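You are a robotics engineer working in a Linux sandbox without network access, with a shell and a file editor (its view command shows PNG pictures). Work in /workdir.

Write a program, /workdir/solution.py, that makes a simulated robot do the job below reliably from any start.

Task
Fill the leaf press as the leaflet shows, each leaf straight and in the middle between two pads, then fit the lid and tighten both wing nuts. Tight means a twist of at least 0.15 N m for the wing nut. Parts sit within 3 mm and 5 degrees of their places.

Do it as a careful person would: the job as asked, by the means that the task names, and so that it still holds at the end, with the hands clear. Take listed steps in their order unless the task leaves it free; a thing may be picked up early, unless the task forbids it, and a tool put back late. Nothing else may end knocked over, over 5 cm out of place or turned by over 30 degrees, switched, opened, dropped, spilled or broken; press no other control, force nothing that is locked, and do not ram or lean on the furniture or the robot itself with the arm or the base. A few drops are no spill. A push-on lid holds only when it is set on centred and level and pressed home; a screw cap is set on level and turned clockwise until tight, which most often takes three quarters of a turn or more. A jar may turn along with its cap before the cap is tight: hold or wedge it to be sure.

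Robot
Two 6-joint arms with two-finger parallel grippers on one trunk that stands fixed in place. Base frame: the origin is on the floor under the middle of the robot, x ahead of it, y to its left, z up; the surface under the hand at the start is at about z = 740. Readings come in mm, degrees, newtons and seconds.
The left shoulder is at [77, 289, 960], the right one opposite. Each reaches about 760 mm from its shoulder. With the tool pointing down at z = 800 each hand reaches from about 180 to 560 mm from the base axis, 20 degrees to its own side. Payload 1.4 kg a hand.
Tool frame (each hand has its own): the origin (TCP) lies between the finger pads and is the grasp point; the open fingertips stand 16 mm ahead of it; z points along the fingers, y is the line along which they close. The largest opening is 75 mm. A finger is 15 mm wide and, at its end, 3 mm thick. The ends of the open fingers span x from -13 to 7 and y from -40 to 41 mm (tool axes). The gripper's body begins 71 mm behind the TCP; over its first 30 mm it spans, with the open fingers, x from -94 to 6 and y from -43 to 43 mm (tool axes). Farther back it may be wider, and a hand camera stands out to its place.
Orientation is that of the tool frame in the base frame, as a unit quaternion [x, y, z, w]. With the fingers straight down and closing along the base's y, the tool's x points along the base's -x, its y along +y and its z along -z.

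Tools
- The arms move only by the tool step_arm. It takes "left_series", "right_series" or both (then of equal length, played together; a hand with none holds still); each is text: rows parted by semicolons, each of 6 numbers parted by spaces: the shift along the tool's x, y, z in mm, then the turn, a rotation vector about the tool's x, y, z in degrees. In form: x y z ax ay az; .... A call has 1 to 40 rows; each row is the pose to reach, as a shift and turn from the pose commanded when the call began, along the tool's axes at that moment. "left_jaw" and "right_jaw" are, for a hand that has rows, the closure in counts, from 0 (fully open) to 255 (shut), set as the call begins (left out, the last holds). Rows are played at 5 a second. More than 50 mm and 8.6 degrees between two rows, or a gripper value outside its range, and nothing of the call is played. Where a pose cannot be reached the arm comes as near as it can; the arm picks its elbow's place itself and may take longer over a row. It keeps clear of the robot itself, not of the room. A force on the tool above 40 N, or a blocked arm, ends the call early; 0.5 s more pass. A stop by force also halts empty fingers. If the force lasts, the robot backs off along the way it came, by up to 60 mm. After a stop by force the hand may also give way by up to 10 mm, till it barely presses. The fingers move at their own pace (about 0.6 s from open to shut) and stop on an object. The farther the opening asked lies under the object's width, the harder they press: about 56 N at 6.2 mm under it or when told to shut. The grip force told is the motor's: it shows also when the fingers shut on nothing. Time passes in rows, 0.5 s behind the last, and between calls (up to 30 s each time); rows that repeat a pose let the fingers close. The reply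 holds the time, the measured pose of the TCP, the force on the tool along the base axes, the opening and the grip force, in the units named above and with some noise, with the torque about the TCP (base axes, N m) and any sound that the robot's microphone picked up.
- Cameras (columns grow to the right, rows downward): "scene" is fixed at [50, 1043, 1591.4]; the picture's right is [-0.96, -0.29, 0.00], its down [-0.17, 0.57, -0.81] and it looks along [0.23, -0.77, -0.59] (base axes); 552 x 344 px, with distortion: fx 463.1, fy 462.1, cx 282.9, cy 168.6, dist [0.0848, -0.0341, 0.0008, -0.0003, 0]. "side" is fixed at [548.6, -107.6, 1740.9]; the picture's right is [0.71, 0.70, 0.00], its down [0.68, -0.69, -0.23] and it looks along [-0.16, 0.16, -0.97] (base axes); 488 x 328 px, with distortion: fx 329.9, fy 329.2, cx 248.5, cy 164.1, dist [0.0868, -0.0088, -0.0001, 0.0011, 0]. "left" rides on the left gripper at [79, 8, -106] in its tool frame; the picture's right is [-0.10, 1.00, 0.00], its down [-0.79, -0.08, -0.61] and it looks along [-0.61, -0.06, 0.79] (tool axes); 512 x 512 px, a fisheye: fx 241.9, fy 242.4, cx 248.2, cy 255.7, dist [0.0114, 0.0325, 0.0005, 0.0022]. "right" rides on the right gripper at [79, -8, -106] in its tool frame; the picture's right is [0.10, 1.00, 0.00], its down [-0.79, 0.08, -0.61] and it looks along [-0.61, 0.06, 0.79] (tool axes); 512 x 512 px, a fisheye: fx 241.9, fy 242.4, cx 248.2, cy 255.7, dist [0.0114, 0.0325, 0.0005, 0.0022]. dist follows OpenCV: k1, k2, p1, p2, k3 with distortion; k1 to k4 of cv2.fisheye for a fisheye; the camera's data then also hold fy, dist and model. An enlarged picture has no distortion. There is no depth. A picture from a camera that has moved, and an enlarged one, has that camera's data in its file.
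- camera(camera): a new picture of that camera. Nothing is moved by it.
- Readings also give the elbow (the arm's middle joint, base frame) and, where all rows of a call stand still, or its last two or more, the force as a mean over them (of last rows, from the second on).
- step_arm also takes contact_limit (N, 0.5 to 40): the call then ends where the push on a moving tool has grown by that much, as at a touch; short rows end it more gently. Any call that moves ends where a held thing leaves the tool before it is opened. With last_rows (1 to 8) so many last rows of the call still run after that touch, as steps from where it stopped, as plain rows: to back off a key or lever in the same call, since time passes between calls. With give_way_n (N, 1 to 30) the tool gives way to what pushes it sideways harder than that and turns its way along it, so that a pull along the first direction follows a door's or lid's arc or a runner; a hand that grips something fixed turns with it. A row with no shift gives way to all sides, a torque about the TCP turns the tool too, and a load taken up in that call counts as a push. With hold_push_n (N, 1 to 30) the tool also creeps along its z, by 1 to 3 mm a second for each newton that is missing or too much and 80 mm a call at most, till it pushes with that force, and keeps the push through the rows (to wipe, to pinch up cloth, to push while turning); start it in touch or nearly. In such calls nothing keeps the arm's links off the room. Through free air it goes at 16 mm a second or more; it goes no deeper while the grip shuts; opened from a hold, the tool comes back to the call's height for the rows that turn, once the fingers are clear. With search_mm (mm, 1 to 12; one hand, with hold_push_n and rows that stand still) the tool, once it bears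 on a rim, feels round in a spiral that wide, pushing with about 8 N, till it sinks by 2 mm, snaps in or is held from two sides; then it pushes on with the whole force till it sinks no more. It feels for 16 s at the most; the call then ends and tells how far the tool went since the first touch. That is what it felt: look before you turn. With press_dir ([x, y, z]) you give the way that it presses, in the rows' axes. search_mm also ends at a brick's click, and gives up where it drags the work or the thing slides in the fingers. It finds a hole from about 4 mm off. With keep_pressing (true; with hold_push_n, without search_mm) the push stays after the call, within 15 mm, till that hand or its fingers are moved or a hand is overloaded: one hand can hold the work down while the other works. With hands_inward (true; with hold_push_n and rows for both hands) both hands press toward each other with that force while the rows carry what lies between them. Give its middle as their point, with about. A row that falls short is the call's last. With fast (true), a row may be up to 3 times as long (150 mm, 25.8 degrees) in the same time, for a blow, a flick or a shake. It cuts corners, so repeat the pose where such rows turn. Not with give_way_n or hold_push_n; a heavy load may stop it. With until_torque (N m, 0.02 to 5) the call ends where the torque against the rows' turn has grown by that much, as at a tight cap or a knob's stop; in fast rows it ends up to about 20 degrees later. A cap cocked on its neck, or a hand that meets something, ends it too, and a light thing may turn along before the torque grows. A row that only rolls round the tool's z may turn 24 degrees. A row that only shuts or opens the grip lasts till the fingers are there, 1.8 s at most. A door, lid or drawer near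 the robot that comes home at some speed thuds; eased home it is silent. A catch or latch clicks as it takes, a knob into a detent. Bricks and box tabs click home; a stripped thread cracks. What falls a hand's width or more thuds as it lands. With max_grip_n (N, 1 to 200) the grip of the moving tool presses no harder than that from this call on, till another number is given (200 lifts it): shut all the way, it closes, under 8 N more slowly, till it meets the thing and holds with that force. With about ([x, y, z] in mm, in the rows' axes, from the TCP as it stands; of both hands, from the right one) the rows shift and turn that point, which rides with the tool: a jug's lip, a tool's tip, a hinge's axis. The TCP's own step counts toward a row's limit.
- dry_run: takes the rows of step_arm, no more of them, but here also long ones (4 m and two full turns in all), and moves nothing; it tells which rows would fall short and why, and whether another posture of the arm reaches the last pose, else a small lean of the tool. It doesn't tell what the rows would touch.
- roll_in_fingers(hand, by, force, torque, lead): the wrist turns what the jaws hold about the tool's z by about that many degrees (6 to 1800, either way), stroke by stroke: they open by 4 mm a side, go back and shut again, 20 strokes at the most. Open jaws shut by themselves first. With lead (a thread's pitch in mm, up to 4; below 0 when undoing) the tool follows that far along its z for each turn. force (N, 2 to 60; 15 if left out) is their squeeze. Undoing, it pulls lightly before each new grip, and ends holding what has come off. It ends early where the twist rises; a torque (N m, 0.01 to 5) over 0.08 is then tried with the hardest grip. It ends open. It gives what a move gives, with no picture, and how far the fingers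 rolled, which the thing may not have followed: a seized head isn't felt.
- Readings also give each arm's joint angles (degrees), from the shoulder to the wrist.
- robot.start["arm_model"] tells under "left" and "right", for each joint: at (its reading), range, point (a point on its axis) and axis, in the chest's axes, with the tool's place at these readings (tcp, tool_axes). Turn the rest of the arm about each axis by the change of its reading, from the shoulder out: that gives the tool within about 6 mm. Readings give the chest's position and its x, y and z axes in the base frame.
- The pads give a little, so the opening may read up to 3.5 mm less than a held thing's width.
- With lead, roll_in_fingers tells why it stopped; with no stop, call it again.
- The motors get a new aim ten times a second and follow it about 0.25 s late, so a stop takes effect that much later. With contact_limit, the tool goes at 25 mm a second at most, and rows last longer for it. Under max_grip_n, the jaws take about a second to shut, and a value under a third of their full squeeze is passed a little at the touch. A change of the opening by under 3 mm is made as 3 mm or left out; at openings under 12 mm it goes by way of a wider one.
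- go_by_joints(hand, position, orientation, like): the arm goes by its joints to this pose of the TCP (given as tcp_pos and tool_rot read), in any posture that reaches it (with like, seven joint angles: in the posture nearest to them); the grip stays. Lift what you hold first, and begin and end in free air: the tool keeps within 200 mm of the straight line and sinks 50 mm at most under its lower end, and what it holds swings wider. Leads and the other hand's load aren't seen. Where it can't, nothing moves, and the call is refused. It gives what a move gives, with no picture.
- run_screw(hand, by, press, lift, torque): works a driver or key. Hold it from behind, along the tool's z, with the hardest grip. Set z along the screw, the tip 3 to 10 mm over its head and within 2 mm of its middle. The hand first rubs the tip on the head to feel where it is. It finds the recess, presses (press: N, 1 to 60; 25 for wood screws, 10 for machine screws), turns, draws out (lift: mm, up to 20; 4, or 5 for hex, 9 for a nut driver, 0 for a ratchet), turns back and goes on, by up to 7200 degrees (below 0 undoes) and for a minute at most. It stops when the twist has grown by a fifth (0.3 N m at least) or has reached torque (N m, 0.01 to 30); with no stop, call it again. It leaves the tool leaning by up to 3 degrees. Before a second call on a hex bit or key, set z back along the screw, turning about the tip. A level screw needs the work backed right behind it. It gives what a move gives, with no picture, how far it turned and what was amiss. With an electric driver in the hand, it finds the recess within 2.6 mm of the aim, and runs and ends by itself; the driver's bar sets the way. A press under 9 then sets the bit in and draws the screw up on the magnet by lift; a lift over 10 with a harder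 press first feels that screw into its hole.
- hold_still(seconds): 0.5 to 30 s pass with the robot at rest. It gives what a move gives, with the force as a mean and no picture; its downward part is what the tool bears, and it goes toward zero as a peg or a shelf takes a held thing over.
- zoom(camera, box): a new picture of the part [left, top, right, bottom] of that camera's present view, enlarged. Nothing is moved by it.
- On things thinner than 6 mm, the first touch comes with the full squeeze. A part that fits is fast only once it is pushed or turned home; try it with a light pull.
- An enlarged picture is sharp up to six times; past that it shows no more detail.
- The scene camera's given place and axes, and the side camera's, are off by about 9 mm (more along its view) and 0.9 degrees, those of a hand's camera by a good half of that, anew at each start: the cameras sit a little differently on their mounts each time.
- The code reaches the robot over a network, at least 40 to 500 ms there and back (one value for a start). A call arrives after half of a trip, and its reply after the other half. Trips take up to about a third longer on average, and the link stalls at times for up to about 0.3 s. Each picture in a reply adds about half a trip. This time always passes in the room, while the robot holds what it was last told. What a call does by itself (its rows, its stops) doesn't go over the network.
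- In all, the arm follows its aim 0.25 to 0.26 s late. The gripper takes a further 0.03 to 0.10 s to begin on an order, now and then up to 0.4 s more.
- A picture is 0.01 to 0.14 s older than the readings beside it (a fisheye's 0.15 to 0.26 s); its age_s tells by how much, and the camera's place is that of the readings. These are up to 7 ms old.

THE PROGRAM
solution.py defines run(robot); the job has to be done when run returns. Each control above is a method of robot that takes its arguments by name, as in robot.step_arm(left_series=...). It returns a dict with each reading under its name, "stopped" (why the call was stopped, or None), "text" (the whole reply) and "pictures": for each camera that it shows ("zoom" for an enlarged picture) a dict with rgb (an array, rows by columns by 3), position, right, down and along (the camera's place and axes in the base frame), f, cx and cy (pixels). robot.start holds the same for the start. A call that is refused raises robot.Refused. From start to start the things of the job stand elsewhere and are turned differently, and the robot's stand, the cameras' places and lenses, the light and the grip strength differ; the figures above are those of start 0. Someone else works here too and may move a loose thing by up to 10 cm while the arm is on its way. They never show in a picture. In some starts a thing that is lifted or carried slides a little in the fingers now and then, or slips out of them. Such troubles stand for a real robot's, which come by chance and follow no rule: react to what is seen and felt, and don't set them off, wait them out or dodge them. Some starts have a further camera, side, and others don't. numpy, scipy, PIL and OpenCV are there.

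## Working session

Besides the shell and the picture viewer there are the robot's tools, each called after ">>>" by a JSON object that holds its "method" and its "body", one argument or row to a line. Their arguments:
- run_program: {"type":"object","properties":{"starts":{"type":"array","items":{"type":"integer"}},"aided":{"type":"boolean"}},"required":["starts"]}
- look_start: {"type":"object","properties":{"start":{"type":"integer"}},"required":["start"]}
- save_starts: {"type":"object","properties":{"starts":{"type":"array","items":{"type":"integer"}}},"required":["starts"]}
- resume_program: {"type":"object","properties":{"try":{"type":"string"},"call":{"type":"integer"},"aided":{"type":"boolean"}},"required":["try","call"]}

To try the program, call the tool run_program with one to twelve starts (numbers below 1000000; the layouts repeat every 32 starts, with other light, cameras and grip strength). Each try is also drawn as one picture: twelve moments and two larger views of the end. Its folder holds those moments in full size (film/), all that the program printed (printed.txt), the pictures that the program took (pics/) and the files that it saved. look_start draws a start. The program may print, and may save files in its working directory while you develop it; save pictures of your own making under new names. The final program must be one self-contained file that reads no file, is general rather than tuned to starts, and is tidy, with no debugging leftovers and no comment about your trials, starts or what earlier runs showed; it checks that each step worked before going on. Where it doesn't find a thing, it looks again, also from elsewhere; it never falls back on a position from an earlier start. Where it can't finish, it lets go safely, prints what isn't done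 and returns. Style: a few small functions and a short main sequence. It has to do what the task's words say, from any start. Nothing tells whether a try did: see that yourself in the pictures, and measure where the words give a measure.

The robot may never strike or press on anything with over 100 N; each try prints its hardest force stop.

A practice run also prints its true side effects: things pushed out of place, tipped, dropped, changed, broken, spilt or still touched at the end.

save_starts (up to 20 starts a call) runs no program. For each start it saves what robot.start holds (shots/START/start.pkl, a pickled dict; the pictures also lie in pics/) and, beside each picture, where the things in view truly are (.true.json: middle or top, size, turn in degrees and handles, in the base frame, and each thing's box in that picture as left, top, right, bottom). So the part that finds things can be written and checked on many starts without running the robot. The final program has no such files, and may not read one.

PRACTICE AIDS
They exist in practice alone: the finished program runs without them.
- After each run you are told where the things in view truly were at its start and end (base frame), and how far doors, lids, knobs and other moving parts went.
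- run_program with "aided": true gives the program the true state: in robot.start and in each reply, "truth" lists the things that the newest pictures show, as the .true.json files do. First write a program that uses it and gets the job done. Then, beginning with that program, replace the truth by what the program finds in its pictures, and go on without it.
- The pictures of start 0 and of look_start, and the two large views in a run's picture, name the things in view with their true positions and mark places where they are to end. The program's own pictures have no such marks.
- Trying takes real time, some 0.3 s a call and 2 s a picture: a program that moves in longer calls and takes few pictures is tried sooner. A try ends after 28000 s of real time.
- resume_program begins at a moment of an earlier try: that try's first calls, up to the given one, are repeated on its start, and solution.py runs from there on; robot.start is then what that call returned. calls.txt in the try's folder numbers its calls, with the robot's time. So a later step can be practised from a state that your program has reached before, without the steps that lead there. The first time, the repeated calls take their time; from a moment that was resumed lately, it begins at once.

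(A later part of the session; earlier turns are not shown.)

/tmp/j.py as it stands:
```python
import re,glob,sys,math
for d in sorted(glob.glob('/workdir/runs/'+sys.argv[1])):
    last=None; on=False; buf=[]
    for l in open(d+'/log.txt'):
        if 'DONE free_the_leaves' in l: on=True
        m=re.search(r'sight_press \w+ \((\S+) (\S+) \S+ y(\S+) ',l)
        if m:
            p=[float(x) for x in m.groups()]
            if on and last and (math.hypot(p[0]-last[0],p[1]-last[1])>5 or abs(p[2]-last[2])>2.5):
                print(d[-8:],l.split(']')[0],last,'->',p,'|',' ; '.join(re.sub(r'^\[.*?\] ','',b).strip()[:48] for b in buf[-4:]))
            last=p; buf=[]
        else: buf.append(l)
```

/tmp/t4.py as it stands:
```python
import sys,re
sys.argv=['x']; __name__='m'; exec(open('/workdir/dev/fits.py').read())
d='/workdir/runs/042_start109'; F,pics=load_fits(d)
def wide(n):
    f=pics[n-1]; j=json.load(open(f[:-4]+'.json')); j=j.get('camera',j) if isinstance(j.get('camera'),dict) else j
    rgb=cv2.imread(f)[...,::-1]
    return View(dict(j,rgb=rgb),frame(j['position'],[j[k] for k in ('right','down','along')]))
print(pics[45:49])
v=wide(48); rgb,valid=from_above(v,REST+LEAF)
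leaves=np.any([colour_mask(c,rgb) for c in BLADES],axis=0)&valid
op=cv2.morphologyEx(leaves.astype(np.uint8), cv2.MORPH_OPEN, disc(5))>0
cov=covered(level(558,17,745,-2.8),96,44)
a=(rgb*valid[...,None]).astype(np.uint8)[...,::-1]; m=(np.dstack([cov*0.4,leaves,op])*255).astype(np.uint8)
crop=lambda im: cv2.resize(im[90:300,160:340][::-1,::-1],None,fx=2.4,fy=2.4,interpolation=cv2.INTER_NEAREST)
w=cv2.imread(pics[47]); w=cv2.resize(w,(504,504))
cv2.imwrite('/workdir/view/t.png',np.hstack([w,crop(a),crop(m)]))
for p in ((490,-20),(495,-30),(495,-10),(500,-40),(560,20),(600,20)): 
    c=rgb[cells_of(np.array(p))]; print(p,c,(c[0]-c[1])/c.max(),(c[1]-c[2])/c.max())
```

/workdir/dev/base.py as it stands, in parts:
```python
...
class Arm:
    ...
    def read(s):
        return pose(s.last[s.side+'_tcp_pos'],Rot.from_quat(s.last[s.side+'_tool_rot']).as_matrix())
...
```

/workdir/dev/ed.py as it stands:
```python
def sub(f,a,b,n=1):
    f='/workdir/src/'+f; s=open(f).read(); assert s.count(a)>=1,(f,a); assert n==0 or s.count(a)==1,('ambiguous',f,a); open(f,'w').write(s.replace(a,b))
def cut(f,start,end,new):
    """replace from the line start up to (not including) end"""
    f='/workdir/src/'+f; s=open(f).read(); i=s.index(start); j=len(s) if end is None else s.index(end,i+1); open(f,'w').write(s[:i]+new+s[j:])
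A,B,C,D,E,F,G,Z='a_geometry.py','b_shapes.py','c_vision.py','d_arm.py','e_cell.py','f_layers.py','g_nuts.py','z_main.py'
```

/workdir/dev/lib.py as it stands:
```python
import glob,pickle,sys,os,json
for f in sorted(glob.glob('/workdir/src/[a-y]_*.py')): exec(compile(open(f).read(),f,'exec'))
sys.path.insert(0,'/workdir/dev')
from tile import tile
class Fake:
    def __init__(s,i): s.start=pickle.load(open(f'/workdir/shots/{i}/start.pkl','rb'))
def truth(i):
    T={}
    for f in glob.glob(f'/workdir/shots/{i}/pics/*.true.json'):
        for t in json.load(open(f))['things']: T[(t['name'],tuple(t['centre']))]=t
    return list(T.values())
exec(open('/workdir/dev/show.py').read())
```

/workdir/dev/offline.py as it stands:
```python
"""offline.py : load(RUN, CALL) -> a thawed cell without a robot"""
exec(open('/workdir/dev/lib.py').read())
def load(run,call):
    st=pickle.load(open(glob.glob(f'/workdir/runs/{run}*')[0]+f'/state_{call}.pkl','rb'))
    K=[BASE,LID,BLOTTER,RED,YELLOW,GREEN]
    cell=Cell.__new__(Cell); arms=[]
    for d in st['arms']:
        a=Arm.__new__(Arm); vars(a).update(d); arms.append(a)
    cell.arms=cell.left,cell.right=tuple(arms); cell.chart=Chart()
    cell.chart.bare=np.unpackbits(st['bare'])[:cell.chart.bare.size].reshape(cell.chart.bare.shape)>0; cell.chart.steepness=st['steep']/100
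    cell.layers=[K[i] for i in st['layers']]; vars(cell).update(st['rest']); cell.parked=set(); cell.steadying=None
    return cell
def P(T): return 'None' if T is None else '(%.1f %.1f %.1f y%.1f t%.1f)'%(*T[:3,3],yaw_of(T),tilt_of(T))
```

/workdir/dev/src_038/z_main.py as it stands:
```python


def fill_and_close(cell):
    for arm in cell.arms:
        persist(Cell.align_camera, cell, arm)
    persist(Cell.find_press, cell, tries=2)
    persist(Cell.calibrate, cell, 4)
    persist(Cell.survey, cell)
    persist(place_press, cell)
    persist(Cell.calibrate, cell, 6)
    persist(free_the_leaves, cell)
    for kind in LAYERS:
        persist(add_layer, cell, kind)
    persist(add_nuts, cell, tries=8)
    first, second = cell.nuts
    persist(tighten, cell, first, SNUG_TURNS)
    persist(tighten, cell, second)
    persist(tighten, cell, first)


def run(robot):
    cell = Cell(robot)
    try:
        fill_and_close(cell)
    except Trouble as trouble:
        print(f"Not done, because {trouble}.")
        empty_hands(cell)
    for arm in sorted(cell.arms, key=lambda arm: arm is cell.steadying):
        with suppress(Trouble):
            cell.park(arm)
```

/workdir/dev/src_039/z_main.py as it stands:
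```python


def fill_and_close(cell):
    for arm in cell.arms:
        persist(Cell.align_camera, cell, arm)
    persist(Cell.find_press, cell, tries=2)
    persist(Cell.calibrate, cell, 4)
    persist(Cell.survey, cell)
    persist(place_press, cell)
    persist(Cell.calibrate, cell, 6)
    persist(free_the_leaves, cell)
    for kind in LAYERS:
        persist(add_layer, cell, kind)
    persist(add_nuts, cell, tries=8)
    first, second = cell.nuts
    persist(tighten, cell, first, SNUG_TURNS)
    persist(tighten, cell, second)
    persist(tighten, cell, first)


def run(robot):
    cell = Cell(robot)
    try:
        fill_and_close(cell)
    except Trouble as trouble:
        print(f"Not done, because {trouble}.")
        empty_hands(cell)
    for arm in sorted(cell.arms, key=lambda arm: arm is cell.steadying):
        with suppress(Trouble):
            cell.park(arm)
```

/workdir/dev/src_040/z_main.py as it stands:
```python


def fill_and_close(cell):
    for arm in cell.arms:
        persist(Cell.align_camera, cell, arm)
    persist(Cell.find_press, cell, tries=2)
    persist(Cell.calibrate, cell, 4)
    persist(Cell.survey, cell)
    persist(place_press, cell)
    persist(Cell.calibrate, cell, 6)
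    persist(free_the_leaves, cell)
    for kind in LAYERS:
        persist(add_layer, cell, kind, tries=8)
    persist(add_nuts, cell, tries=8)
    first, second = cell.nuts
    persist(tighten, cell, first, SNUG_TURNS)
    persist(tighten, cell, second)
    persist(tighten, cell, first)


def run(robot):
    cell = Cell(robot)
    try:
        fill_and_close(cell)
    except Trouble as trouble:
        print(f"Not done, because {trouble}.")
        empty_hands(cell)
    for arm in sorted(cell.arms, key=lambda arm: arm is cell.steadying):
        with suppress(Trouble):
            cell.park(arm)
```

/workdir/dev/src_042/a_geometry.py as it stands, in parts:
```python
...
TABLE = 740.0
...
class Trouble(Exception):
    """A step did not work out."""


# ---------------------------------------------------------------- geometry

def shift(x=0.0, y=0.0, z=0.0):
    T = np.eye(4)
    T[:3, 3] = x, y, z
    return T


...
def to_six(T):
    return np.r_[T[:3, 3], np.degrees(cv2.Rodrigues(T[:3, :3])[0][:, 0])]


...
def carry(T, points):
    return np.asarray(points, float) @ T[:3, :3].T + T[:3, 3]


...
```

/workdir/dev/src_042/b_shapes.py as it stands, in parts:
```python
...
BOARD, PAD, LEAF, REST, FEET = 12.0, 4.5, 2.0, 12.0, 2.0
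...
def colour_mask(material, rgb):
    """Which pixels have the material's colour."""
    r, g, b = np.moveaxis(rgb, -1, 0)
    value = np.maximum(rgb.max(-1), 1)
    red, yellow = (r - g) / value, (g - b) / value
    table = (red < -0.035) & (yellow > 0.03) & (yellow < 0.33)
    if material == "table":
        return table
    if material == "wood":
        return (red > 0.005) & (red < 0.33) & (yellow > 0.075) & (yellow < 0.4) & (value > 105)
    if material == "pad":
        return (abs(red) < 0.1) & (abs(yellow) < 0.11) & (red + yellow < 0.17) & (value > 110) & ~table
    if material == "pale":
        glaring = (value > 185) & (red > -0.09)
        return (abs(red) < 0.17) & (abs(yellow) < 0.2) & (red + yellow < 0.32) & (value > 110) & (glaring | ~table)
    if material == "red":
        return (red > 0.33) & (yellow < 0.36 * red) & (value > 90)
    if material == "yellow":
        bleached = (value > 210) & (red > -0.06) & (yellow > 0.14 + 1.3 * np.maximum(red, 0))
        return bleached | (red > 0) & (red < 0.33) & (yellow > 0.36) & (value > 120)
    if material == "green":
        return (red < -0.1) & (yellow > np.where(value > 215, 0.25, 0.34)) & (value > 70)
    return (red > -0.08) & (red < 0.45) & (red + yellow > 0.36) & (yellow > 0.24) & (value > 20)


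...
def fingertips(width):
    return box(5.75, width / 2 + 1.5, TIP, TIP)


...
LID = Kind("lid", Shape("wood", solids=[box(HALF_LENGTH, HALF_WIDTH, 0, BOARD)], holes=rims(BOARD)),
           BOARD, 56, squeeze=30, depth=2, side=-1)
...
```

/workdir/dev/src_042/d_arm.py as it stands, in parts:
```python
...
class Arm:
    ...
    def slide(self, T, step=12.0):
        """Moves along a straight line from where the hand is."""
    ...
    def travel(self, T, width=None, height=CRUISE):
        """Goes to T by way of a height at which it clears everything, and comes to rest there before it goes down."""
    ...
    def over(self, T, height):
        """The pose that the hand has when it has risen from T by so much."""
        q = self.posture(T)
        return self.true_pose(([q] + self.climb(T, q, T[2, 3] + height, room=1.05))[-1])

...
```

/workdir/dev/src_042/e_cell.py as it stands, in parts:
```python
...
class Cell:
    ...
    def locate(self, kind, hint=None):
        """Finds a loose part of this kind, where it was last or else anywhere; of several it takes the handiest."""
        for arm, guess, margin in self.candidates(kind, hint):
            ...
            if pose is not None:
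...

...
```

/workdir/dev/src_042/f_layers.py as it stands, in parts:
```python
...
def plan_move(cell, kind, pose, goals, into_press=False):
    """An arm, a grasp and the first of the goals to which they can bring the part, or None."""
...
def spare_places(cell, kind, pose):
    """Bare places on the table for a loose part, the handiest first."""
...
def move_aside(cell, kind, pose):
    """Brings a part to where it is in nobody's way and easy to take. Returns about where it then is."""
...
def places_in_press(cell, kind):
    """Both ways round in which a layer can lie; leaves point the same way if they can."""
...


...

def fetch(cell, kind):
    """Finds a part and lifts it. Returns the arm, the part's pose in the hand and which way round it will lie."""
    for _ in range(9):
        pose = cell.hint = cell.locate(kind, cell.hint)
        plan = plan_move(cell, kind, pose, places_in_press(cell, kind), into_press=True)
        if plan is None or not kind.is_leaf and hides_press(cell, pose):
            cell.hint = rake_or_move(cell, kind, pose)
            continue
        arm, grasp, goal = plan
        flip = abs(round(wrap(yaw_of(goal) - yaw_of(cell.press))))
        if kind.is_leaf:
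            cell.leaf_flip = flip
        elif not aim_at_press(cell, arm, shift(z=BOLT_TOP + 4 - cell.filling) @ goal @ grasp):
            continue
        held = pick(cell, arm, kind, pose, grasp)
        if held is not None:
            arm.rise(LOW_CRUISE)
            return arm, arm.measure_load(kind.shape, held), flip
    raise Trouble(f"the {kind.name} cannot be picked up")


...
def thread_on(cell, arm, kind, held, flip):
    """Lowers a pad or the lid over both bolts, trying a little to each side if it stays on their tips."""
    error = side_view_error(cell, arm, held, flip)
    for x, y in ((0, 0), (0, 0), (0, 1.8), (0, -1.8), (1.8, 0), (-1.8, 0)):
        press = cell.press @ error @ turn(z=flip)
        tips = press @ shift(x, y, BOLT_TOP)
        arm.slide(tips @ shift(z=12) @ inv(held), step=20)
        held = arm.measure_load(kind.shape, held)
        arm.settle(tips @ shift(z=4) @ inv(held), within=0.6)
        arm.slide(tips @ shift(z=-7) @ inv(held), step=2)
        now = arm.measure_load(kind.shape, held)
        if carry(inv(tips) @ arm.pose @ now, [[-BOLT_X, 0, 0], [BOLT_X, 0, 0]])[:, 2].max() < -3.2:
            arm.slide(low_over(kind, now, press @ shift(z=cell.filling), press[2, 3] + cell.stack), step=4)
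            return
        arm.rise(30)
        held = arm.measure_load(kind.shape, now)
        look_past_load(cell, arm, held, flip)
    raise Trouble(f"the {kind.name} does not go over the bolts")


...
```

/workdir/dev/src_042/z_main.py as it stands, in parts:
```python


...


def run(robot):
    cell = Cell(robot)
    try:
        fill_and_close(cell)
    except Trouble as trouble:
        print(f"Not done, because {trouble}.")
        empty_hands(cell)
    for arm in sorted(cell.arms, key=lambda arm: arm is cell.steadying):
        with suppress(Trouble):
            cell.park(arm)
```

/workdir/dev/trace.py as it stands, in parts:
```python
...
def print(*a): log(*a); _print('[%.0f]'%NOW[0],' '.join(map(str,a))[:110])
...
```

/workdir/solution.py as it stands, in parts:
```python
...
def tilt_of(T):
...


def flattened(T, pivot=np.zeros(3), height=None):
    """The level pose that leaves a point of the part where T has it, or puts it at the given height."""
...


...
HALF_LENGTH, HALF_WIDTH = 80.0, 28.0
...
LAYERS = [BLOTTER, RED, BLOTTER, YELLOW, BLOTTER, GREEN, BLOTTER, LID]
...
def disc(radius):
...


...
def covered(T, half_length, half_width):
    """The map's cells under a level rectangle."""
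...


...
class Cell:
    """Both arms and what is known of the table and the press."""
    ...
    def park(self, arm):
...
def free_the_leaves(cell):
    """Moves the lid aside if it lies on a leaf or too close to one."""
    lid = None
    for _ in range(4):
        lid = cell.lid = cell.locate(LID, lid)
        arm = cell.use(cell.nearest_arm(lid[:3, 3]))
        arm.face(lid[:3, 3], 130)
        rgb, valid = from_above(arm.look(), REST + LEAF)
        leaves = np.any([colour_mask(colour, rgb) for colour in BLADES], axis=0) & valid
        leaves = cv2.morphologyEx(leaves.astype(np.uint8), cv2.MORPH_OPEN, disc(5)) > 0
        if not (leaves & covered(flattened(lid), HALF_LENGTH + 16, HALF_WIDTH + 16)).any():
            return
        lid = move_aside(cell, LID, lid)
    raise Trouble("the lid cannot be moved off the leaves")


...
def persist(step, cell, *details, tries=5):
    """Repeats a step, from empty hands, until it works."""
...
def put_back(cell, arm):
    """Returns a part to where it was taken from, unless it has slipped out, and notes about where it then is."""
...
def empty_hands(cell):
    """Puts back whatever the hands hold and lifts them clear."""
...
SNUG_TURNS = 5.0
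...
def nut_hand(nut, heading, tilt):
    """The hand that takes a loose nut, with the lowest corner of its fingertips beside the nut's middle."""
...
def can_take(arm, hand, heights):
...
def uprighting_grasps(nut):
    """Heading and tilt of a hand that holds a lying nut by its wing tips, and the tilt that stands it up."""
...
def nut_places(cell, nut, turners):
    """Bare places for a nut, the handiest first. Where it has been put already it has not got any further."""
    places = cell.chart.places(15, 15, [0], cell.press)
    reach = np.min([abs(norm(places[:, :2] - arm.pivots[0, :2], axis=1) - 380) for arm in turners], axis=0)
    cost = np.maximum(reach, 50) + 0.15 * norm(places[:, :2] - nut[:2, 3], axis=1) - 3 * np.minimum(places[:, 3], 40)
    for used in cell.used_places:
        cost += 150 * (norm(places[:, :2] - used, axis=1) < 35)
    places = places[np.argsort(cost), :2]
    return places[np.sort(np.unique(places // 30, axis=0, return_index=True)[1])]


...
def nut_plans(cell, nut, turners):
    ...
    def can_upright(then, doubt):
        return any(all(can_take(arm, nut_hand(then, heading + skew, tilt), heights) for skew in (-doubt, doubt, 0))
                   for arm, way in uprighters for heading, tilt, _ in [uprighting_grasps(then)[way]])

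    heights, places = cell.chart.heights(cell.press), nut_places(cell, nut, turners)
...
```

```bash
cd /workdir && python - <<'EOF'
exec(open('/workdir/dev/ed.py').read())
sub(B,"""        bleached = (value > 210) & (red > -0.06) & (yellow > 0.14 + 1.3 * np.maximum(red, 0))
        return bleached | (red > 0) & (red < 0.33) & (yellow > 0.36) & (value > 120)
""","""        bleached = (value > 210) & (red > -0.06) & (yellow > 0.14 + 1.3 * np.maximum(red, 0))
        return bleached | (red > 0) & (red < 0.33) & (yellow > np.minimum(0.19 + red, 0.36)) & (value > 120)
""")
sub(F,"""        pose = cell.hint = cell.locate(kind, cell.hint)
        plan = plan_move(cell, kind, pose, places_in_press(cell, kind), into_press=True)
""","""        pose = cell.hint = find_part(cell, kind)
        plan = plan_move(cell, kind, pose, places_in_press(cell, kind), into_press=True)
""")
sub(F,"""def fetch(cell, kind):
""",'''def find_part(cell, kind):
    """Finds a loose part. A leaf that is not to be seen may be under the lid, unless that lies flat on the table."""
    with suppress(Trouble):
        return cell.locate(kind, cell.hint)
    if kind.is_leaf:
        cell.lid = cell.locate(LID, cell.lid)
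        if carry(cell.lid, LID.corners)[:, 2].max() > TABLE + REST / 2:
            cell.lid = move_aside(cell, LID, cell.lid)
    raise Trouble(f"no loose {kind.name} is to be seen")


def fetch(cell, kind):
''')
sub(F,"""        arm.slide(tips @ shift(z=12) @ inv(held), step=20)
""","""        above = arm.over(tips @ inv(held), 24)
        arm.travel(above, height=above[2, 3])
""")
EOF
python /tmp/t4.py | head -1; python /tmp/t6.py | grep -E "^[a-z]"; python /tmp/t4.py >/dev/null
cat > /tmp/t7.py <<'EOF'
exec(open('/workdir/dev/offline.py').read())
cell=load('042_start109',172); cell.misses=0
lid=cell.lid; print(P(lid),lid[:3,:3].round(2))
plan=plan_move(cell,LID,lid,spare_places(cell,LID,lid))
if plan:
    arm,grasp,goal=plan; print(arm.side,to_six(grasp).round(1),P(goal)); print(carry(lid@grasp,fingertips(72)).round(1)); print(carry(lid,LID.shape.points).round(1))
else: print('none')
EOF
python /tmp/t7.py
```

```text
['/workdir/runs/042_start109/pics/196_right.png', '/workdir/runs/042_start109/pics/197_zoom.png', '/workdir/runs/042_start109/pics/203_left.png', '/workdir/runs/042_start109/pics/206_left.png']
yellow 70 old [0.93 0.96 1.   1.   1.   1.   1.  ] new [0.93 0.96 1.   1.   1.   1.   1.  ]
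wood 180 old [0.   0.   0.   0.   0.   0.12 0.84] new [0.   0.   0.   0.   0.   0.12 0.84]
pad 172 old [0.   0.   0.   0.   0.   0.   0.01] new [0.   0.   0.   0.   0.   0.   0.01]
green 72 old [0.   0.   0.   0.   0.05 0.07 0.08] new [0.   0.   0.   0.   0.05 0.07 0.08]
red 111 old [0. 0. 0. 0. 0. 0. 0.] new [0. 0. 0. 0. 0. 0. 0.]
around 138 old [0. 0. 0. 0. 0. 0. 0.] new [0. 0. 0. 0. 0. 0. 0.]
(558.1 17.4 750.7 y-2.8 t21.9) [[ 1.    0.05  0.02]
 [-0.05  0.93  0.37]
 [ 0.   -0.37  0.93]]
left [ -5.5   0.   20.9   0.  160.    0. ] (460.0 150.0 740.0 y30.0 t0.0)
[[561.8 -14.7 771.9]
 [561.8 -14.7 771.9]
 [565.4  54.8 744. ]
 [565.4  54.8 744. ]
 [551.  -15.7 768.2]
 [551.  -15.7 768.2]
 [554.5  53.9 740.3]
 [554.5  53.9 740.3]]
[[ 4.769e+02 -4.600e+00  7.609e+02]
 [ 4.771e+02 -1.000e-01  7.720e+02]
 [ 4.795e+02  4.730e+01  7.400e+02]
 [ 4.797e+02  5.180e+01  7.511e+02]
 [ 6.367e+02 -1.250e+01  7.613e+02]
 [ 6.369e+02 -8.100e+00  7.725e+02]
 [ 6.393e+02  3.940e+01  7.405e+02]
 [ 6.395e+02  4.390e+01  7.516e+02]]
```

View /workdir/view/t.png

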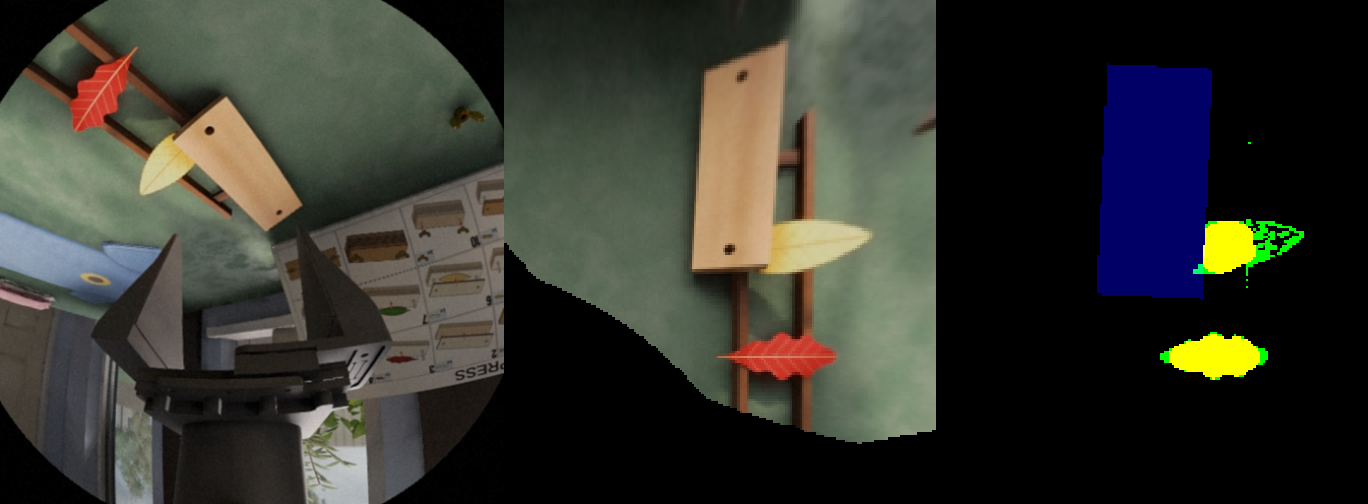

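```bash
cd /workdir && python - <<'EOF'
exec(open('/workdir/dev/ed.py').read())
sub(F,"""        leaves = cv2.morphologyEx(leaves.astype(np.uint8), cv2.MORPH_OPEN, disc(5)) > 0
        if not (leaves & covered(flattened(lid), HALF_LENGTH + 16, HALF_WIDTH + 16)).any():
""","""        leaves &= ~covered(flattened(lid), HALF_LENGTH, HALF_WIDTH)
        leaves = cv2.morphologyEx(leaves.astype(np.uint8), cv2.MORPH_OPEN, disc(5)) > 0
        margin = max(16, 1.3 * tilt_of(lid))
        if not (leaves & covered(flattened(lid), HALF_LENGTH + margin, HALF_WIDTH + margin)).any():
""")
EOF
dev/mk.sh src/z_main.py && python dev/names.py solution.py; dev/mk.sh dev/trace.py src/z_main.py; cp -r src dev/src_043
```

```text
undefined set()
unused []
long []
```

>>> {"method": "run_program", "body": {
  "starts": [141,131,125,128]
}}

```text
start 141: the program ran to its end; ended at 1826 s after 890 calls; force stops 0; side effects: none; picture: runs/043_start141/film.png
truly, at the start (base frame, mm): press base middle [389.0, 152.0, 769.0], turned -31.0 degrees; blotting pad middle [395.0, 376.0, 754.0], turned -85.0 degrees; red oak leaf middle [410.0, -19.0, 753.0], turned -90.0 degrees; blotting pad middle [480.0, 383.0, 754.0], turned -85.0 degrees; yellow beech leaf middle [495.0, -15.0, 764.0], turned -90.0 degrees; blotting pad middle [565.0, 390.0, 754.0], turned -85.0 degrees; green salal leaf middle [325.0, -19.0, 753.0], turned -90.0 degrees; blotting pad middle [649.0, 397.0, 754.0], turned -85.0 degrees; press lid middle [561.0, 20.0, 757.0], turned -3.0 degrees; wing nut middle [488.0, 259.0, 750.0], turned -59.0 degrees; wing nut middle [606.0, 249.0, 750.0], turned -94.0 degrees; leaf rest middle [452.0, -18.0, 746.0], turned -90.0 degrees; oak tray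 middle [425.0, 690.0, 751.0], turned -90.0 degrees; pad rest middle [522.0, 387.0, 746.0], turned -85.0 degrees
truly, at the end (base frame, mm): press base middle [317.0, 118.0, 769.0], turned -95.0 degrees; blotting pad middle [317.0, 119.0, 756.0], turned -95.0 degrees; red oak leaf middle [317.0, 118.0, 760.0], turned -95.0 degrees; blotting pad middle [317.0, 117.0, 763.0], turned 85.0 degrees; yellow beech leaf middle [318.0, 117.0, 766.0], turned -94.0 degrees; blotting pad middle [317.0, 117.0, 769.0], turned 86.0 degrees; green salal leaf middle [317.0, 117.0, 772.0], turned -94.0 degrees; blotting pad middle [317.0, 117.0, 775.0], turned 86.0 degrees; press lid middle [317.0, 117.0, 784.0], turned -94.0 degrees; wing nut middle [322.0, 184.0, 800.0], turned 31.0 degrees; wing nut middle [312.0, 52.0, 800.0], turned 1.0 degrees; pad rest middle [522.0, 387.0, 746.0], turned -85.0 degrees; blue t-shirt middle [548.0, -469.0, 742.0], its own corners (two of the hem, then the upper outer ends) [[296.0, -336.0, 742.0], [342.0, -666.0, 742.0], [697.0, -703.0, 743.0], [627.0, -203.0, 743.0]], the middle of its top edge [749.0, -441.0, 742.0], 100% lying open; oak tray middle [425.0, 690.0, 751.0], turned -90.0 degrees; leaf rest middle [452.0, -19.0, 746.0], turned -90.0 degrees
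[632] Trying again, because a part has slipped out of the left hand.

start 131: the program ran to its end; ended at 1886 s after 848 calls; force stops 0; side effects: none; picture: runs/043_start131/film.png
truly, at the start (base frame, mm): press base middle [447.0, 158.0, 769.0], turned -158.0 degrees; blotting pad middle [353.0, 374.0, 754.0], turned -96.0 degrees; red oak leaf middle [420.0, 16.0, 753.0], turned -102.0 degrees; blotting pad middle [437.0, 366.0, 754.0], turned -96.0 degrees; yellow beech leaf middle [503.0, -1.0, 753.0], turned -102.0 degrees; blotting pad middle [522.0, 357.0, 754.0], turned -96.0 degrees; green salal leaf middle [336.0, 33.0, 753.0], turned -102.0 degrees; blotting pad middle [606.0, 349.0, 754.0], turned -96.0 degrees; press lid middle [561.0, -44.0, 758.0], turned 123.0 degrees; wing nut middle [610.0, 220.0, 750.0], turned -121.0 degrees; wing nut middle [564.0, 157.0, 750.0], turned -58.0 degrees; pad rest middle [479.0, 362.0, 746.0], turned -96.0 degrees; blue t-shirt middle [548.0, -469.0, 742.0], its own corners (two of the hem, then the upper outer ends) [[296.0, -336.0, 742.0], [342.0, -666.0, 742.0], [697.0, -703.0, 743.0], [627.0, -203.0, 743.0]], the middle of its top edge [749.0, -441.0, 742.0], 100% lying open; leaf rest middle [461.0, 7.0, 746.0], turned -102.0 degrees
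truly, at the end (base frame, mm): press base middle [312.0, -113.0, 769.0], turned -94.0 degrees; blotting pad middle [312.0, -113.0, 756.0], turned -94.0 degrees; red oak leaf middle [312.0, -113.0, 760.0], turned -93.0 degrees; blotting pad middle [312.0, -112.0, 763.0], turned 86.0 degrees; yellow beech leaf middle [312.0, -114.0, 766.0], turned -94.0 degrees; blotting pad middle [312.0, -113.0, 769.0], turned 86.0 degrees; green salal leaf middle [312.0, -113.0, 772.0], turned -94.0 degrees; blotting pad middle [312.0, -113.0, 775.0], turned 86.0 degrees; press lid middle [312.0, -114.0, 784.0], turned -94.0 degrees; wing nut middle [316.0, -47.0, 800.0], turned -176.0 degrees; wing nut middle [307.0, -179.0, 800.0], turned -121.0 degrees; pad rest middle [479.0, 362.0, 746.0], turned -96.0 degrees; blue t-shirt middle [548.0, -469.0, 742.0], its own corners (two of the hem, then the upper outer ends) [[296.0, -336.0, 742.0], [342.0, -666.0, 742.0], [697.0, -703.0, 743.0], [627.0, -203.0, 743.0]], the middle of its top edge [749.0, -441.0, 742.0], 100% lying open; oak tray middle [425.0, 690.0, 751.0], turned -90.0 degrees

start 125: the program ran to its end; ended at 1657 s after 906 calls; force stops 0; side effects: none; picture: runs/043_start125/film.png
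truly, at the start (base frame, mm): press base middle [404.0, 21.0, 769.0], turned -107.0 degrees; blotting pad middle [384.0, 313.0, 754.0], turned -93.0 degrees; red oak leaf middle [460.0, -183.0, 753.0], turned -82.0 degrees; blotting pad middle [469.0, 310.0, 754.0], turned -93.0 degrees; yellow beech leaf middle [544.0, -171.0, 753.0], turned -82.0 degrees; blotting pad middle [554.0, 306.0, 754.0], turned -93.0 degrees; green salal leaf middle [375.0, -196.0, 753.0], turned -82.0 degrees; blotting pad middle [639.0, 302.0, 754.0], turned -93.0 degrees; press lid middle [675.0, -109.0, 752.0], turned -47.0 degrees; wing nut middle [695.0, 176.0, 746.0], turned -15.0 degrees; wing nut middle [588.0, 109.0, 750.0], turned -104.0 degrees; leaf rest middle [502.0, -177.0, 746.0], turned -82.0 degrees; oak tray middle [475.0, 590.0, 751.0], turned -90.0 degrees; pad rest middle [512.0, 308.0, 746.0], turned -93.0 degrees; twin vase middle [657.0, 600.0, 789.0], turned -90.0 degrees
truly, at the end (base frame, mm): press base middle [406.0, 18.0, 769.0], turned -112.0 degrees; blotting pad middle [406.0, 17.0, 756.0], turned -112.0 degrees; red oak leaf middle [406.0, 17.0, 760.0], turned 68.0 degrees; blotting pad middle [407.0, 17.0, 763.0], turned -112.0 degrees; yellow beech leaf middle [407.0, 16.0, 766.0], turned 68.0 degrees; blotting pad middle [406.0, 17.0, 769.0], turned -112.0 degrees; green salal leaf middle [406.0, 18.0, 772.0], turned 68.0 degrees; blotting pad middle [407.0, 17.0, 775.0], turned -112.0 degrees; press lid middle [406.0, 17.0, 784.0], turned 68.0 degrees; wing nut middle [382.0, -44.0, 800.0], turned 36.0 degrees; wing nut middle [431.0, 79.0, 800.0], turned -153.0 degrees; pad rest middle [512.0, 308.0, 746.0], turned -93.0 degrees; oak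 tray middle [475.0, 590.0, 751.0], turned -90.0 degrees; leaf rest middle [494.0, -193.0, 746.0], turned -88.0 degrees; blue t-shirt middle [598.0, -569.0, 742.0], its own corners (two of the hem, then the upper outer ends) [[346.0, -436.0, 742.0], [392.0, -766.0, 742.0], [747.0, -803.0, 743.0], [677.0, -303.0, 743.0]], the middle of its top edge [799.0, -541.0, 742.0], 100% lying open; twin vase middle [657.0, 600.0, 789.0], turned -90.0 degrees
[845] Trying again, because a part has slipped out of the left hand.

start 128: the program ran to its end; ended at 1811 s after 900 calls; force stops 0; side effects: none; picture: runs/043_start128/film.png
truly, at the start (base frame, mm): press base middle [344.0, 53.0, 769.0], turned -7.0 degrees; blotting pad middle [379.0, 247.0, 754.0], turned -76.0 degrees; red oak leaf middle [353.0, -104.0, 753.0], turned -108.0 degrees; blotting pad middle [461.0, 268.0, 754.0], turned -76.0 degrees; yellow beech leaf middle [433.0, -130.0, 753.0], turned -108.0 degrees; blotting pad middle [544.0, 289.0, 754.0], turned -76.0 degrees; green salal leaf middle [272.0, -77.0, 753.0], turned -108.0 degrees; blotting pad middle [626.0, 310.0, 754.0], turned -76.0 degrees; press lid middle [514.0, -156.0, 758.0], turned -108.0 degrees; wing nut middle [418.0, 127.0, 750.0], turned -93.0 degrees; wing nut middle [477.0, 35.0, 746.0], turned -25.0 degrees; leaf rest middle [393.0, -117.0, 746.0], turned -108.0 degrees; oak tray middle [375.0, 590.0, 751.0], turned -90.0 degrees; pad rest middle [502.0, 279.0, 746.0], turned -76.0 degrees; twin vase middle [557.0, 600.0, 789.0], turned -90.0 degrees
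truly, at the end (base frame, mm): press base middle [300.0, 85.0, 769.0], turned -99.0 degrees; blotting pad middle [300.0, 86.0, 756.0], turned -99.0 degrees; red oak leaf middle [300.0, 86.0, 760.0], turned -99.0 degrees; blotting pad middle [301.0, 86.0, 763.0], turned 81.0 degrees; yellow beech leaf middle [301.0, 85.0, 766.0], turned -100.0 degrees; blotting pad middle [300.0, 85.0, 769.0], turned 81.0 degrees; green salal leaf middle [300.0, 85.0, 772.0], turned -100.0 degrees; blotting pad middle [300.0, 85.0, 775.0], turned 81.0 degrees; press lid middle [300.0, 86.0, 784.0], turned -99.0 degrees; wing nut middle [311.0, 150.0, 800.0], turned -158.0 degrees; wing nut middle [289.0, 20.0, 800.0], turned -24.0 degrees; oak tray middle [375.0, 590.0, 751.0], turned -90.0 degrees; pad rest middle [502.0, 279.0, 746.0], turned -76.0 degrees; blue t-shirt middle [498.0, -569.0, 742.0], its own corners (two of the hem, then the upper outer ends) [[246.0, -436.0, 742.0], [292.0, -766.0, 742.0], [647.0, -803.0, 743.0], [577.0, -303.0, 743.0]], the middle of its top edge [699.0, -541.0, 742.0], 100% lying open; leaf rest middle [393.0, -117.0, 746.0], turned -108.0 degrees; twin vase middle [557.0, 600.0, 789.0], turned -90.0 degrees
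```

```bash
cd /workdir; for r in runs/043_*; do echo "== $r"; grep -E "TROUBLE|BAD|MISSED|MOVED|NONE|False|STOP|rake|travel|thud|click|crack|Trying|put_back" $r/log.txt | grep -v "torque" | cut -c1-170 | head -30;  grep -E 'grip_nut' $r/log.txt | awk '{printf "%s/%s/%s ", substr($4,1,1),$6,$7}'; grep TIGHT $r/log.txt | tr '\n' ' '; echo; done; python /tmp/j.py '043_*' | cut -c1-300
```

```text
== runs/043_start125
[29 p6] sight_press left MISSED top(671.2 -118.3 743.4 y130.5 t12.2) s0.67 post0.01
[288 p56] lies_right red leaf BAD [ 1.76 -0.04  0.51  0.19 -0.39  0.07] s0.96 r0.16 post0.00 hole0.00 topoff [-0.8 -0.1]
[568 p103] plan_move pad (635.5 302.5 751.7 y87.1 t0.0) NONE
[592 p104] rake pad (635.5 302.5 751.7 y87.1 t0.0) -> (544.5 310.5 749.7 y87.5 t0.0)
[654 p115] plan_move lid (675.5 -113.9 747.1 y132.6 t14.6) NONE
[654 p115] plan_move lid (675.5 -113.9 747.1 y132.6 t14.6) NONE
[678 p116] rake lid (675.5 -113.9 747.1 y132.6 t14.6) -> (662.7 -124.5 741.1 y132.1 t14.5)
[682 p117] plan_move lid (664.6 -133.2 749.6 y150.6 t19.8) NONE
[682 p117] plan_move lid (664.6 -133.2 749.6 y150.6 t19.8) NONE
[704 p118] rake lid (664.6 -133.2 749.6 y150.6 t19.8) -> (656.7 -146.1 744.1 y150.7 t19.7)
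[709 p119] plan_move lid (661.1 -154.0 751.1 y175.1 t21.6) NONE
[845 p139] note left STOP stopped in row 1 (left hand): the held thing left the tool; the commanded pose is now the measured one
[845 p139] TROUBLE in travel : a part has slipped out of the left hand
[845 p139] Trying again, because a part has slipped out of the left hand.
[845 p139] put_back left w6.5 hint(473.0 170.0 752.0 y162.1 t0.0)
l/tilt20/w37.7 l/tilt0/w13.9 l/tilt47/w7.5 l/tilt47/w36.9 r/tilt0/w14.0 [1577 p189] stroke right turns 6.34 TIGHT [1642 p193] stroke left turns 5.70 TIGHT 
== runs/043_start128
[42 p7] sight_press left MISSED top(539.3 -164.5 758.9 y75.7 t2.1) s0.70 post0.08
[673 p103] plan_move pad (615.6 335.5 747.6 y106.5 t0.0) NONE
[696 p104] rake pad (615.6 335.5 747.6 y106.5 t0.0) -> (528.4 305.4 751.9 y106.8 t0.0)
l/tilt0/w14.1 l/tilt0/w37.4 r/tilt47/w37.4 l/tilt0/w13.9 [1727 p182] stroke right turns 6.27 TIGHT [1795 p186] stroke left turns 5.70 TIGHT 
== runs/043_start131
[34 p6] sight_press left MISSED top(564.9 -38.5 751.6 y124.1 t6.3) s0.65 post0.01
[826 p111] plan_move pad (604.9 346.8 753.9 y83.7 t0.0) NONE
[853 p112] rake pad (604.9 346.8 753.9 y83.7 t0.0) -> (514.8 354.3 744.1 y84.0 t0.0)
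[1150 p145] sight_press left MISSED top(311.4 -110.4 745.1 y89.2 t1.1) s0.68 post0.00
l/tilt20/w37.5 l/tilt0/w14.0 l/tilt20/w13.8 r/tilt0/w14.0 [1796 p186] stroke right turns 6.26 TIGHT [1867 p190] stroke left turns 5.70 TIGHT 
== runs/043_start141
[41 p4] travel left off [ 5.4 -1.8  6.5] q[29. 35. 66. 78. 90.  0.]
[600 p88] lies_right yellow leaf BAD [ 1.74 -0.1   0.03 -0.27  0.23  0.35] s0.96 r0.14 post0.00 hole0.00 topoff [ 0.7 -0.9]
[632 p90] note left STOP stopped in row 3 (left hand): the held thing left the tool; the commanded pose is now the measured one
[632 p90] TROUBLE in fetch : a part has slipped out of the left hand
[632 p90] Trying again, because a part has slipped out of the left hand.
[632 p90] put_back left w11.8 hint(307.8 118.9 752.0 y89.9 t0.0)
[636 p91] lies_right yellow leaf BAD [ 0.97  4.92  0.69 -0.02 -0.88  0.99] s0.99 r0.10 post0.00 hole0.00 topoff [-0.4  1.1]
[829 p122] plan_move pad (647.3 402.6 753.5 y94.6 t0.0) NONE
[854 p123] rake pad (647.3 402.6 753.5 y94.6 t0.0) -> (554.3 396.1 758.7 y95.0 t0.0)
l/tilt0/w14.1 l/tilt20/w37.4 l/tilt0/w13.8 [1734 p199] stroke right turns 6.20 TIGHT [1810 p203] stroke left turns 5.71 TIGHT 
```

View /workdir/runs/043_start141/film.png

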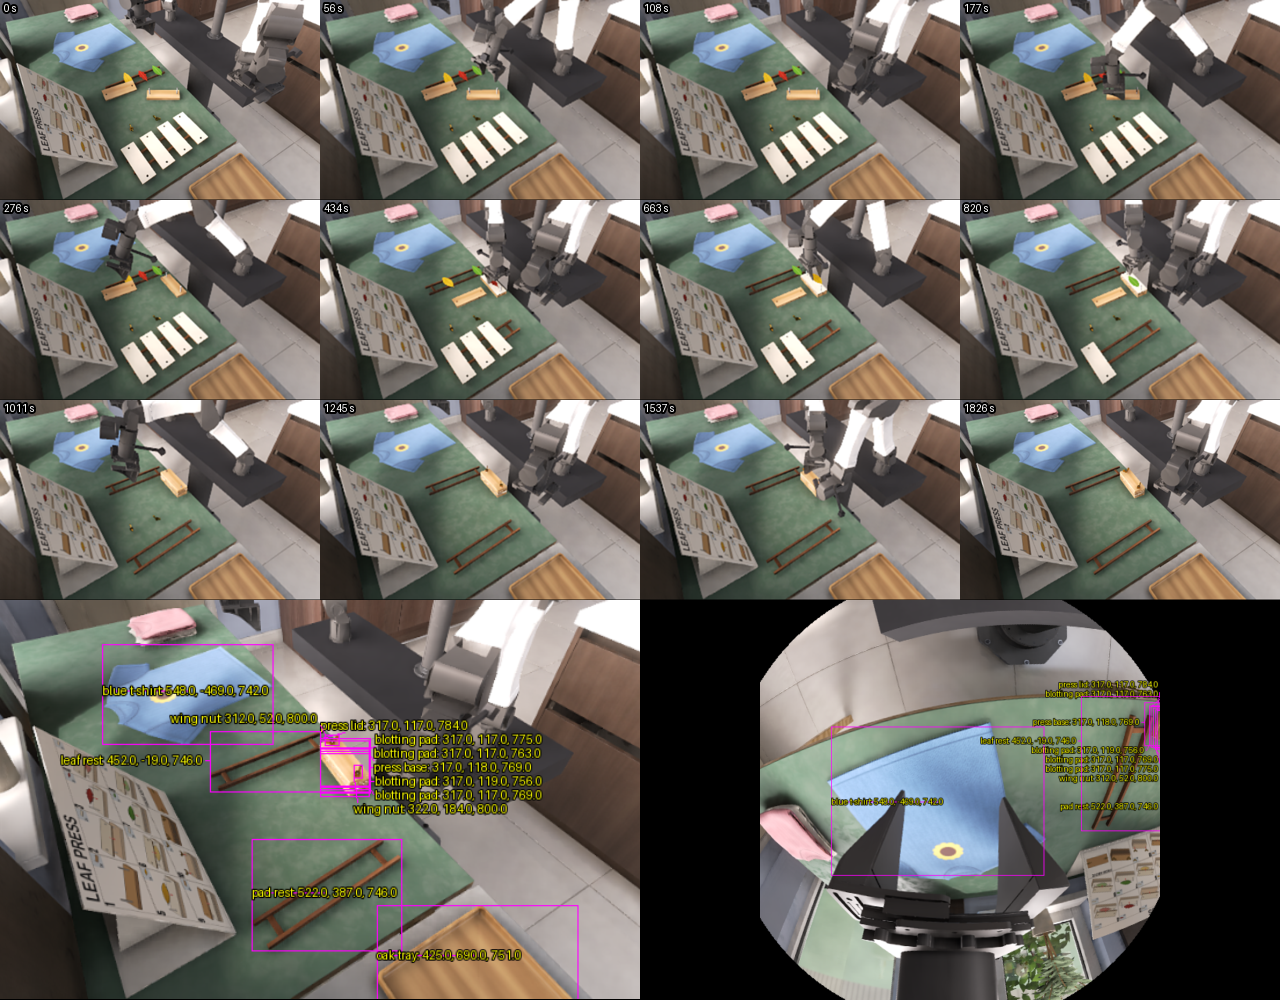

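```bash
cd /workdir && python - <<'EOF'
exec(open('/workdir/dev/ed.py').read())
sub(G,'''        return any(all(can_take(arm, nut_hand(then, heading + skew, tilt), heights) for skew in (-doubt, doubt, 0))
                   for arm, way in uprighters for heading, tilt, _ in [uprighting_grasps(then)[way]])
''','''        ways = [(arm, *uprighting_grasps(then)[way]) for arm, way in uprighters]
        return any(all(can_take(arm, nut_hand(then, heading + skew, tilt), heights) for skew in (-doubt, doubt, 0))
                   for arm, heading, tilt, _ in ways)
''')
sub(G,'Where it has been put already it has not got any further.','Those where it has been put to no avail come later.')
sub(A,'''    """A step did not work out."""
''','''    """A step did not work out."""


FAILURES = (Trouble, ValueError, cv2.error)
"""A step also fails when a picture or a pose makes no sense."""
''')
sub(F,'''        except Trouble as trouble:
            print(f"Trying again, because {trouble}.")''','''        except FAILURES as trouble:
            print(f"Trying again, because {trouble}.")''')
sub(F,'''                with suppress(Trouble):
                    put_back(cell, arm)
        if arm not in cell.parked:
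            with suppress(Trouble):''','''                with suppress(*FAILURES):
                    put_back(cell, arm)
        if arm not in cell.parked:
            with suppress(*FAILURES):''')
open('/workdir/src/z_main.py','w').write('''

# ---------------------------------------------------------------- the job

def prepare(cell):
    """Calibrates both arms on the press, brings it between them and clears the way to the leaves."""
    for arm in cell.arms:
        persist(Cell.align_camera, cell, arm)
    persist(Cell.find_press, cell, tries=2)
    persist(Cell.calibrate, cell, 4)
    persist(Cell.survey, cell)
    persist(place_press, cell)
    persist(Cell.calibrate, cell, 6)
    persist(free_the_leaves, cell)


def fill(cell):
    """Stacks pads and leaves in the leaflet's order and fits the lid."""
    for kind in LAYERS:
        persist(add_layer, cell, kind, tries=8)


def close(cell):
    """Starts both wing nuts and tightens them evenly."""
    persist(Cell.survey, cell)
    persist(add_nuts, cell, tries=8)
    first, second = cell.nuts
    persist(tighten, cell, first, SNUG_TURNS)
    persist(tighten, cell, second)
    persist(tighten, cell, first)


def run(robot):
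    cell = Cell(robot)
    try:
        prepare(cell)
        fill(cell)
        close(cell)
    except (*FAILURES, robot.Refused) as trouble:
        steps = [f"adding the {kind.name}" for kind in LAYERS[len(cell.layers):]] + ["tightening both wing nuts"]
        print(f"Stopped, because {trouble}. Not done: {', '.join(steps)}.")
        empty_hands(cell)
    for arm in sorted(cell.arms, key=lambda arm: arm is cell.steadying):
        with suppress(*FAILURES):
            cell.park(arm)
''')
import re,glob
# two blank lines before each section heading
for f in sorted(glob.glob('/workdir/src/*.py')):
    s=open(f).read()
    if not f.endswith('a_geometry.py'): s='\n\n'+s.lstrip('\n')
    open(f,'w').write(s.rstrip('\n')+'\n')
EOF
dev/mk.sh src/z_main.py && python dev/names.py solution.py; wc -l solution.py; grep -n -B3 -A1 "^# ------" solution.py | head -90; grep -nE "open\(|pickle|truth|aided|TODO|debug|run [0-9]|start [0-9]|trial" solution.py; grep -n "print(" solution.py; grep -nE "\b(fill|close|prepare)\b *[=(]" solution.py; python -m pyflakes solution.py 2>&1 | head; python -m pycodestyle --max-line-length=120 solution.py 2>&1 | head
```

```text
undefined set()
unused []
long []
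2224 solution.py
24-"""A step also fails when a picture or a pose makes no sense."""
25-
26-
27:# ---------------------------------------------------------------- geometry
28-
--
111-    return np.array([[x, y, z], [-x, y, z], [-x, -y, z], [x, -y, z]], float)
112-
113-
114:# ---------------------------------------------------------------- what the parts look like
115-
--
275-NUT = nut_shape()
276-
277-
278:# ---------------------------------------------------------------- pictures
279-
--
501-    return poses + ([T @ shift(z=z) @ turn(x=x) for z in (0, -8) for x in (-roll, roll)] if roll else [])
502-
503-
504:# ---------------------------------------------------------------- the table from above
505-
--
656-        return TABLE + 3 + cv2.dilate(heights.astype(np.float32), disc(6))
657-
658-
659:# ---------------------------------------------------------------- arms
660-
--
1086-        self.marks = [T @ level(x, y, 0, yaw) for T, (x, y, yaw) in zip(self.marks, step[2 * count:].reshape(-1, 3))]
1087-
1088-
1089:# ---------------------------------------------------------------- the workplace
1090-
--
1315-    return ((np.hypot(abs(x) - BOLT_X, y) > 14) | (z > BOLT_TOP + 4)).all()
1316-
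1317-
1318:# ---------------------------------------------------------------- carrying flat parts
1319-
--
1485-    raise Trouble("the lid cannot be moved off the leaves")
1486-
1487-
1488:# ---------------------------------------------------------------- filling the press
1489-
--
1694-    raise Trouble(f"the {kind.name} does not lie right")
1695-
1696-
1697:# ---------------------------------------------------------------- when a step fails
1698-
--
1737-                arm.rise(50)
1738-
1739-
1740:# ---------------------------------------------------------------- where the press stands
1741-
--
1818-        raise Trouble("the press is not where it was put")
1819-
1820-
1821:# ---------------------------------------------------------------- loose nuts
1822-
--
1993-    raise Trouble("no wing nut can be taken by its hub")
1994-
1995-
1996:# ---------------------------------------------------------------- nuts on the bolts
1997-
--
2179-        raise
2180-
2181-
2182:# ---------------------------------------------------------------- the job
2183-
490:def lies_open(view, kind, T):
1678:        return not lies_open(view, cell.layers[-1] if cell.layers else BASE, place)
1706:            print(f"Trying again, because {trouble}.")
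2090:            print(f"Looking for the wing nut, because {trouble}.")
2220:        print(f"Stopped, because {trouble}. Not done: {', '.join(steps)}.")
2184:def prepare(cell):
2196:def fill(cell):
2202:def close(cell):
2215:        prepare(cell)
2216:        fill(cell)
2217:        close(cell)
python3.13: No module named pyflakes
python3.13: No module named pycodestyle
```

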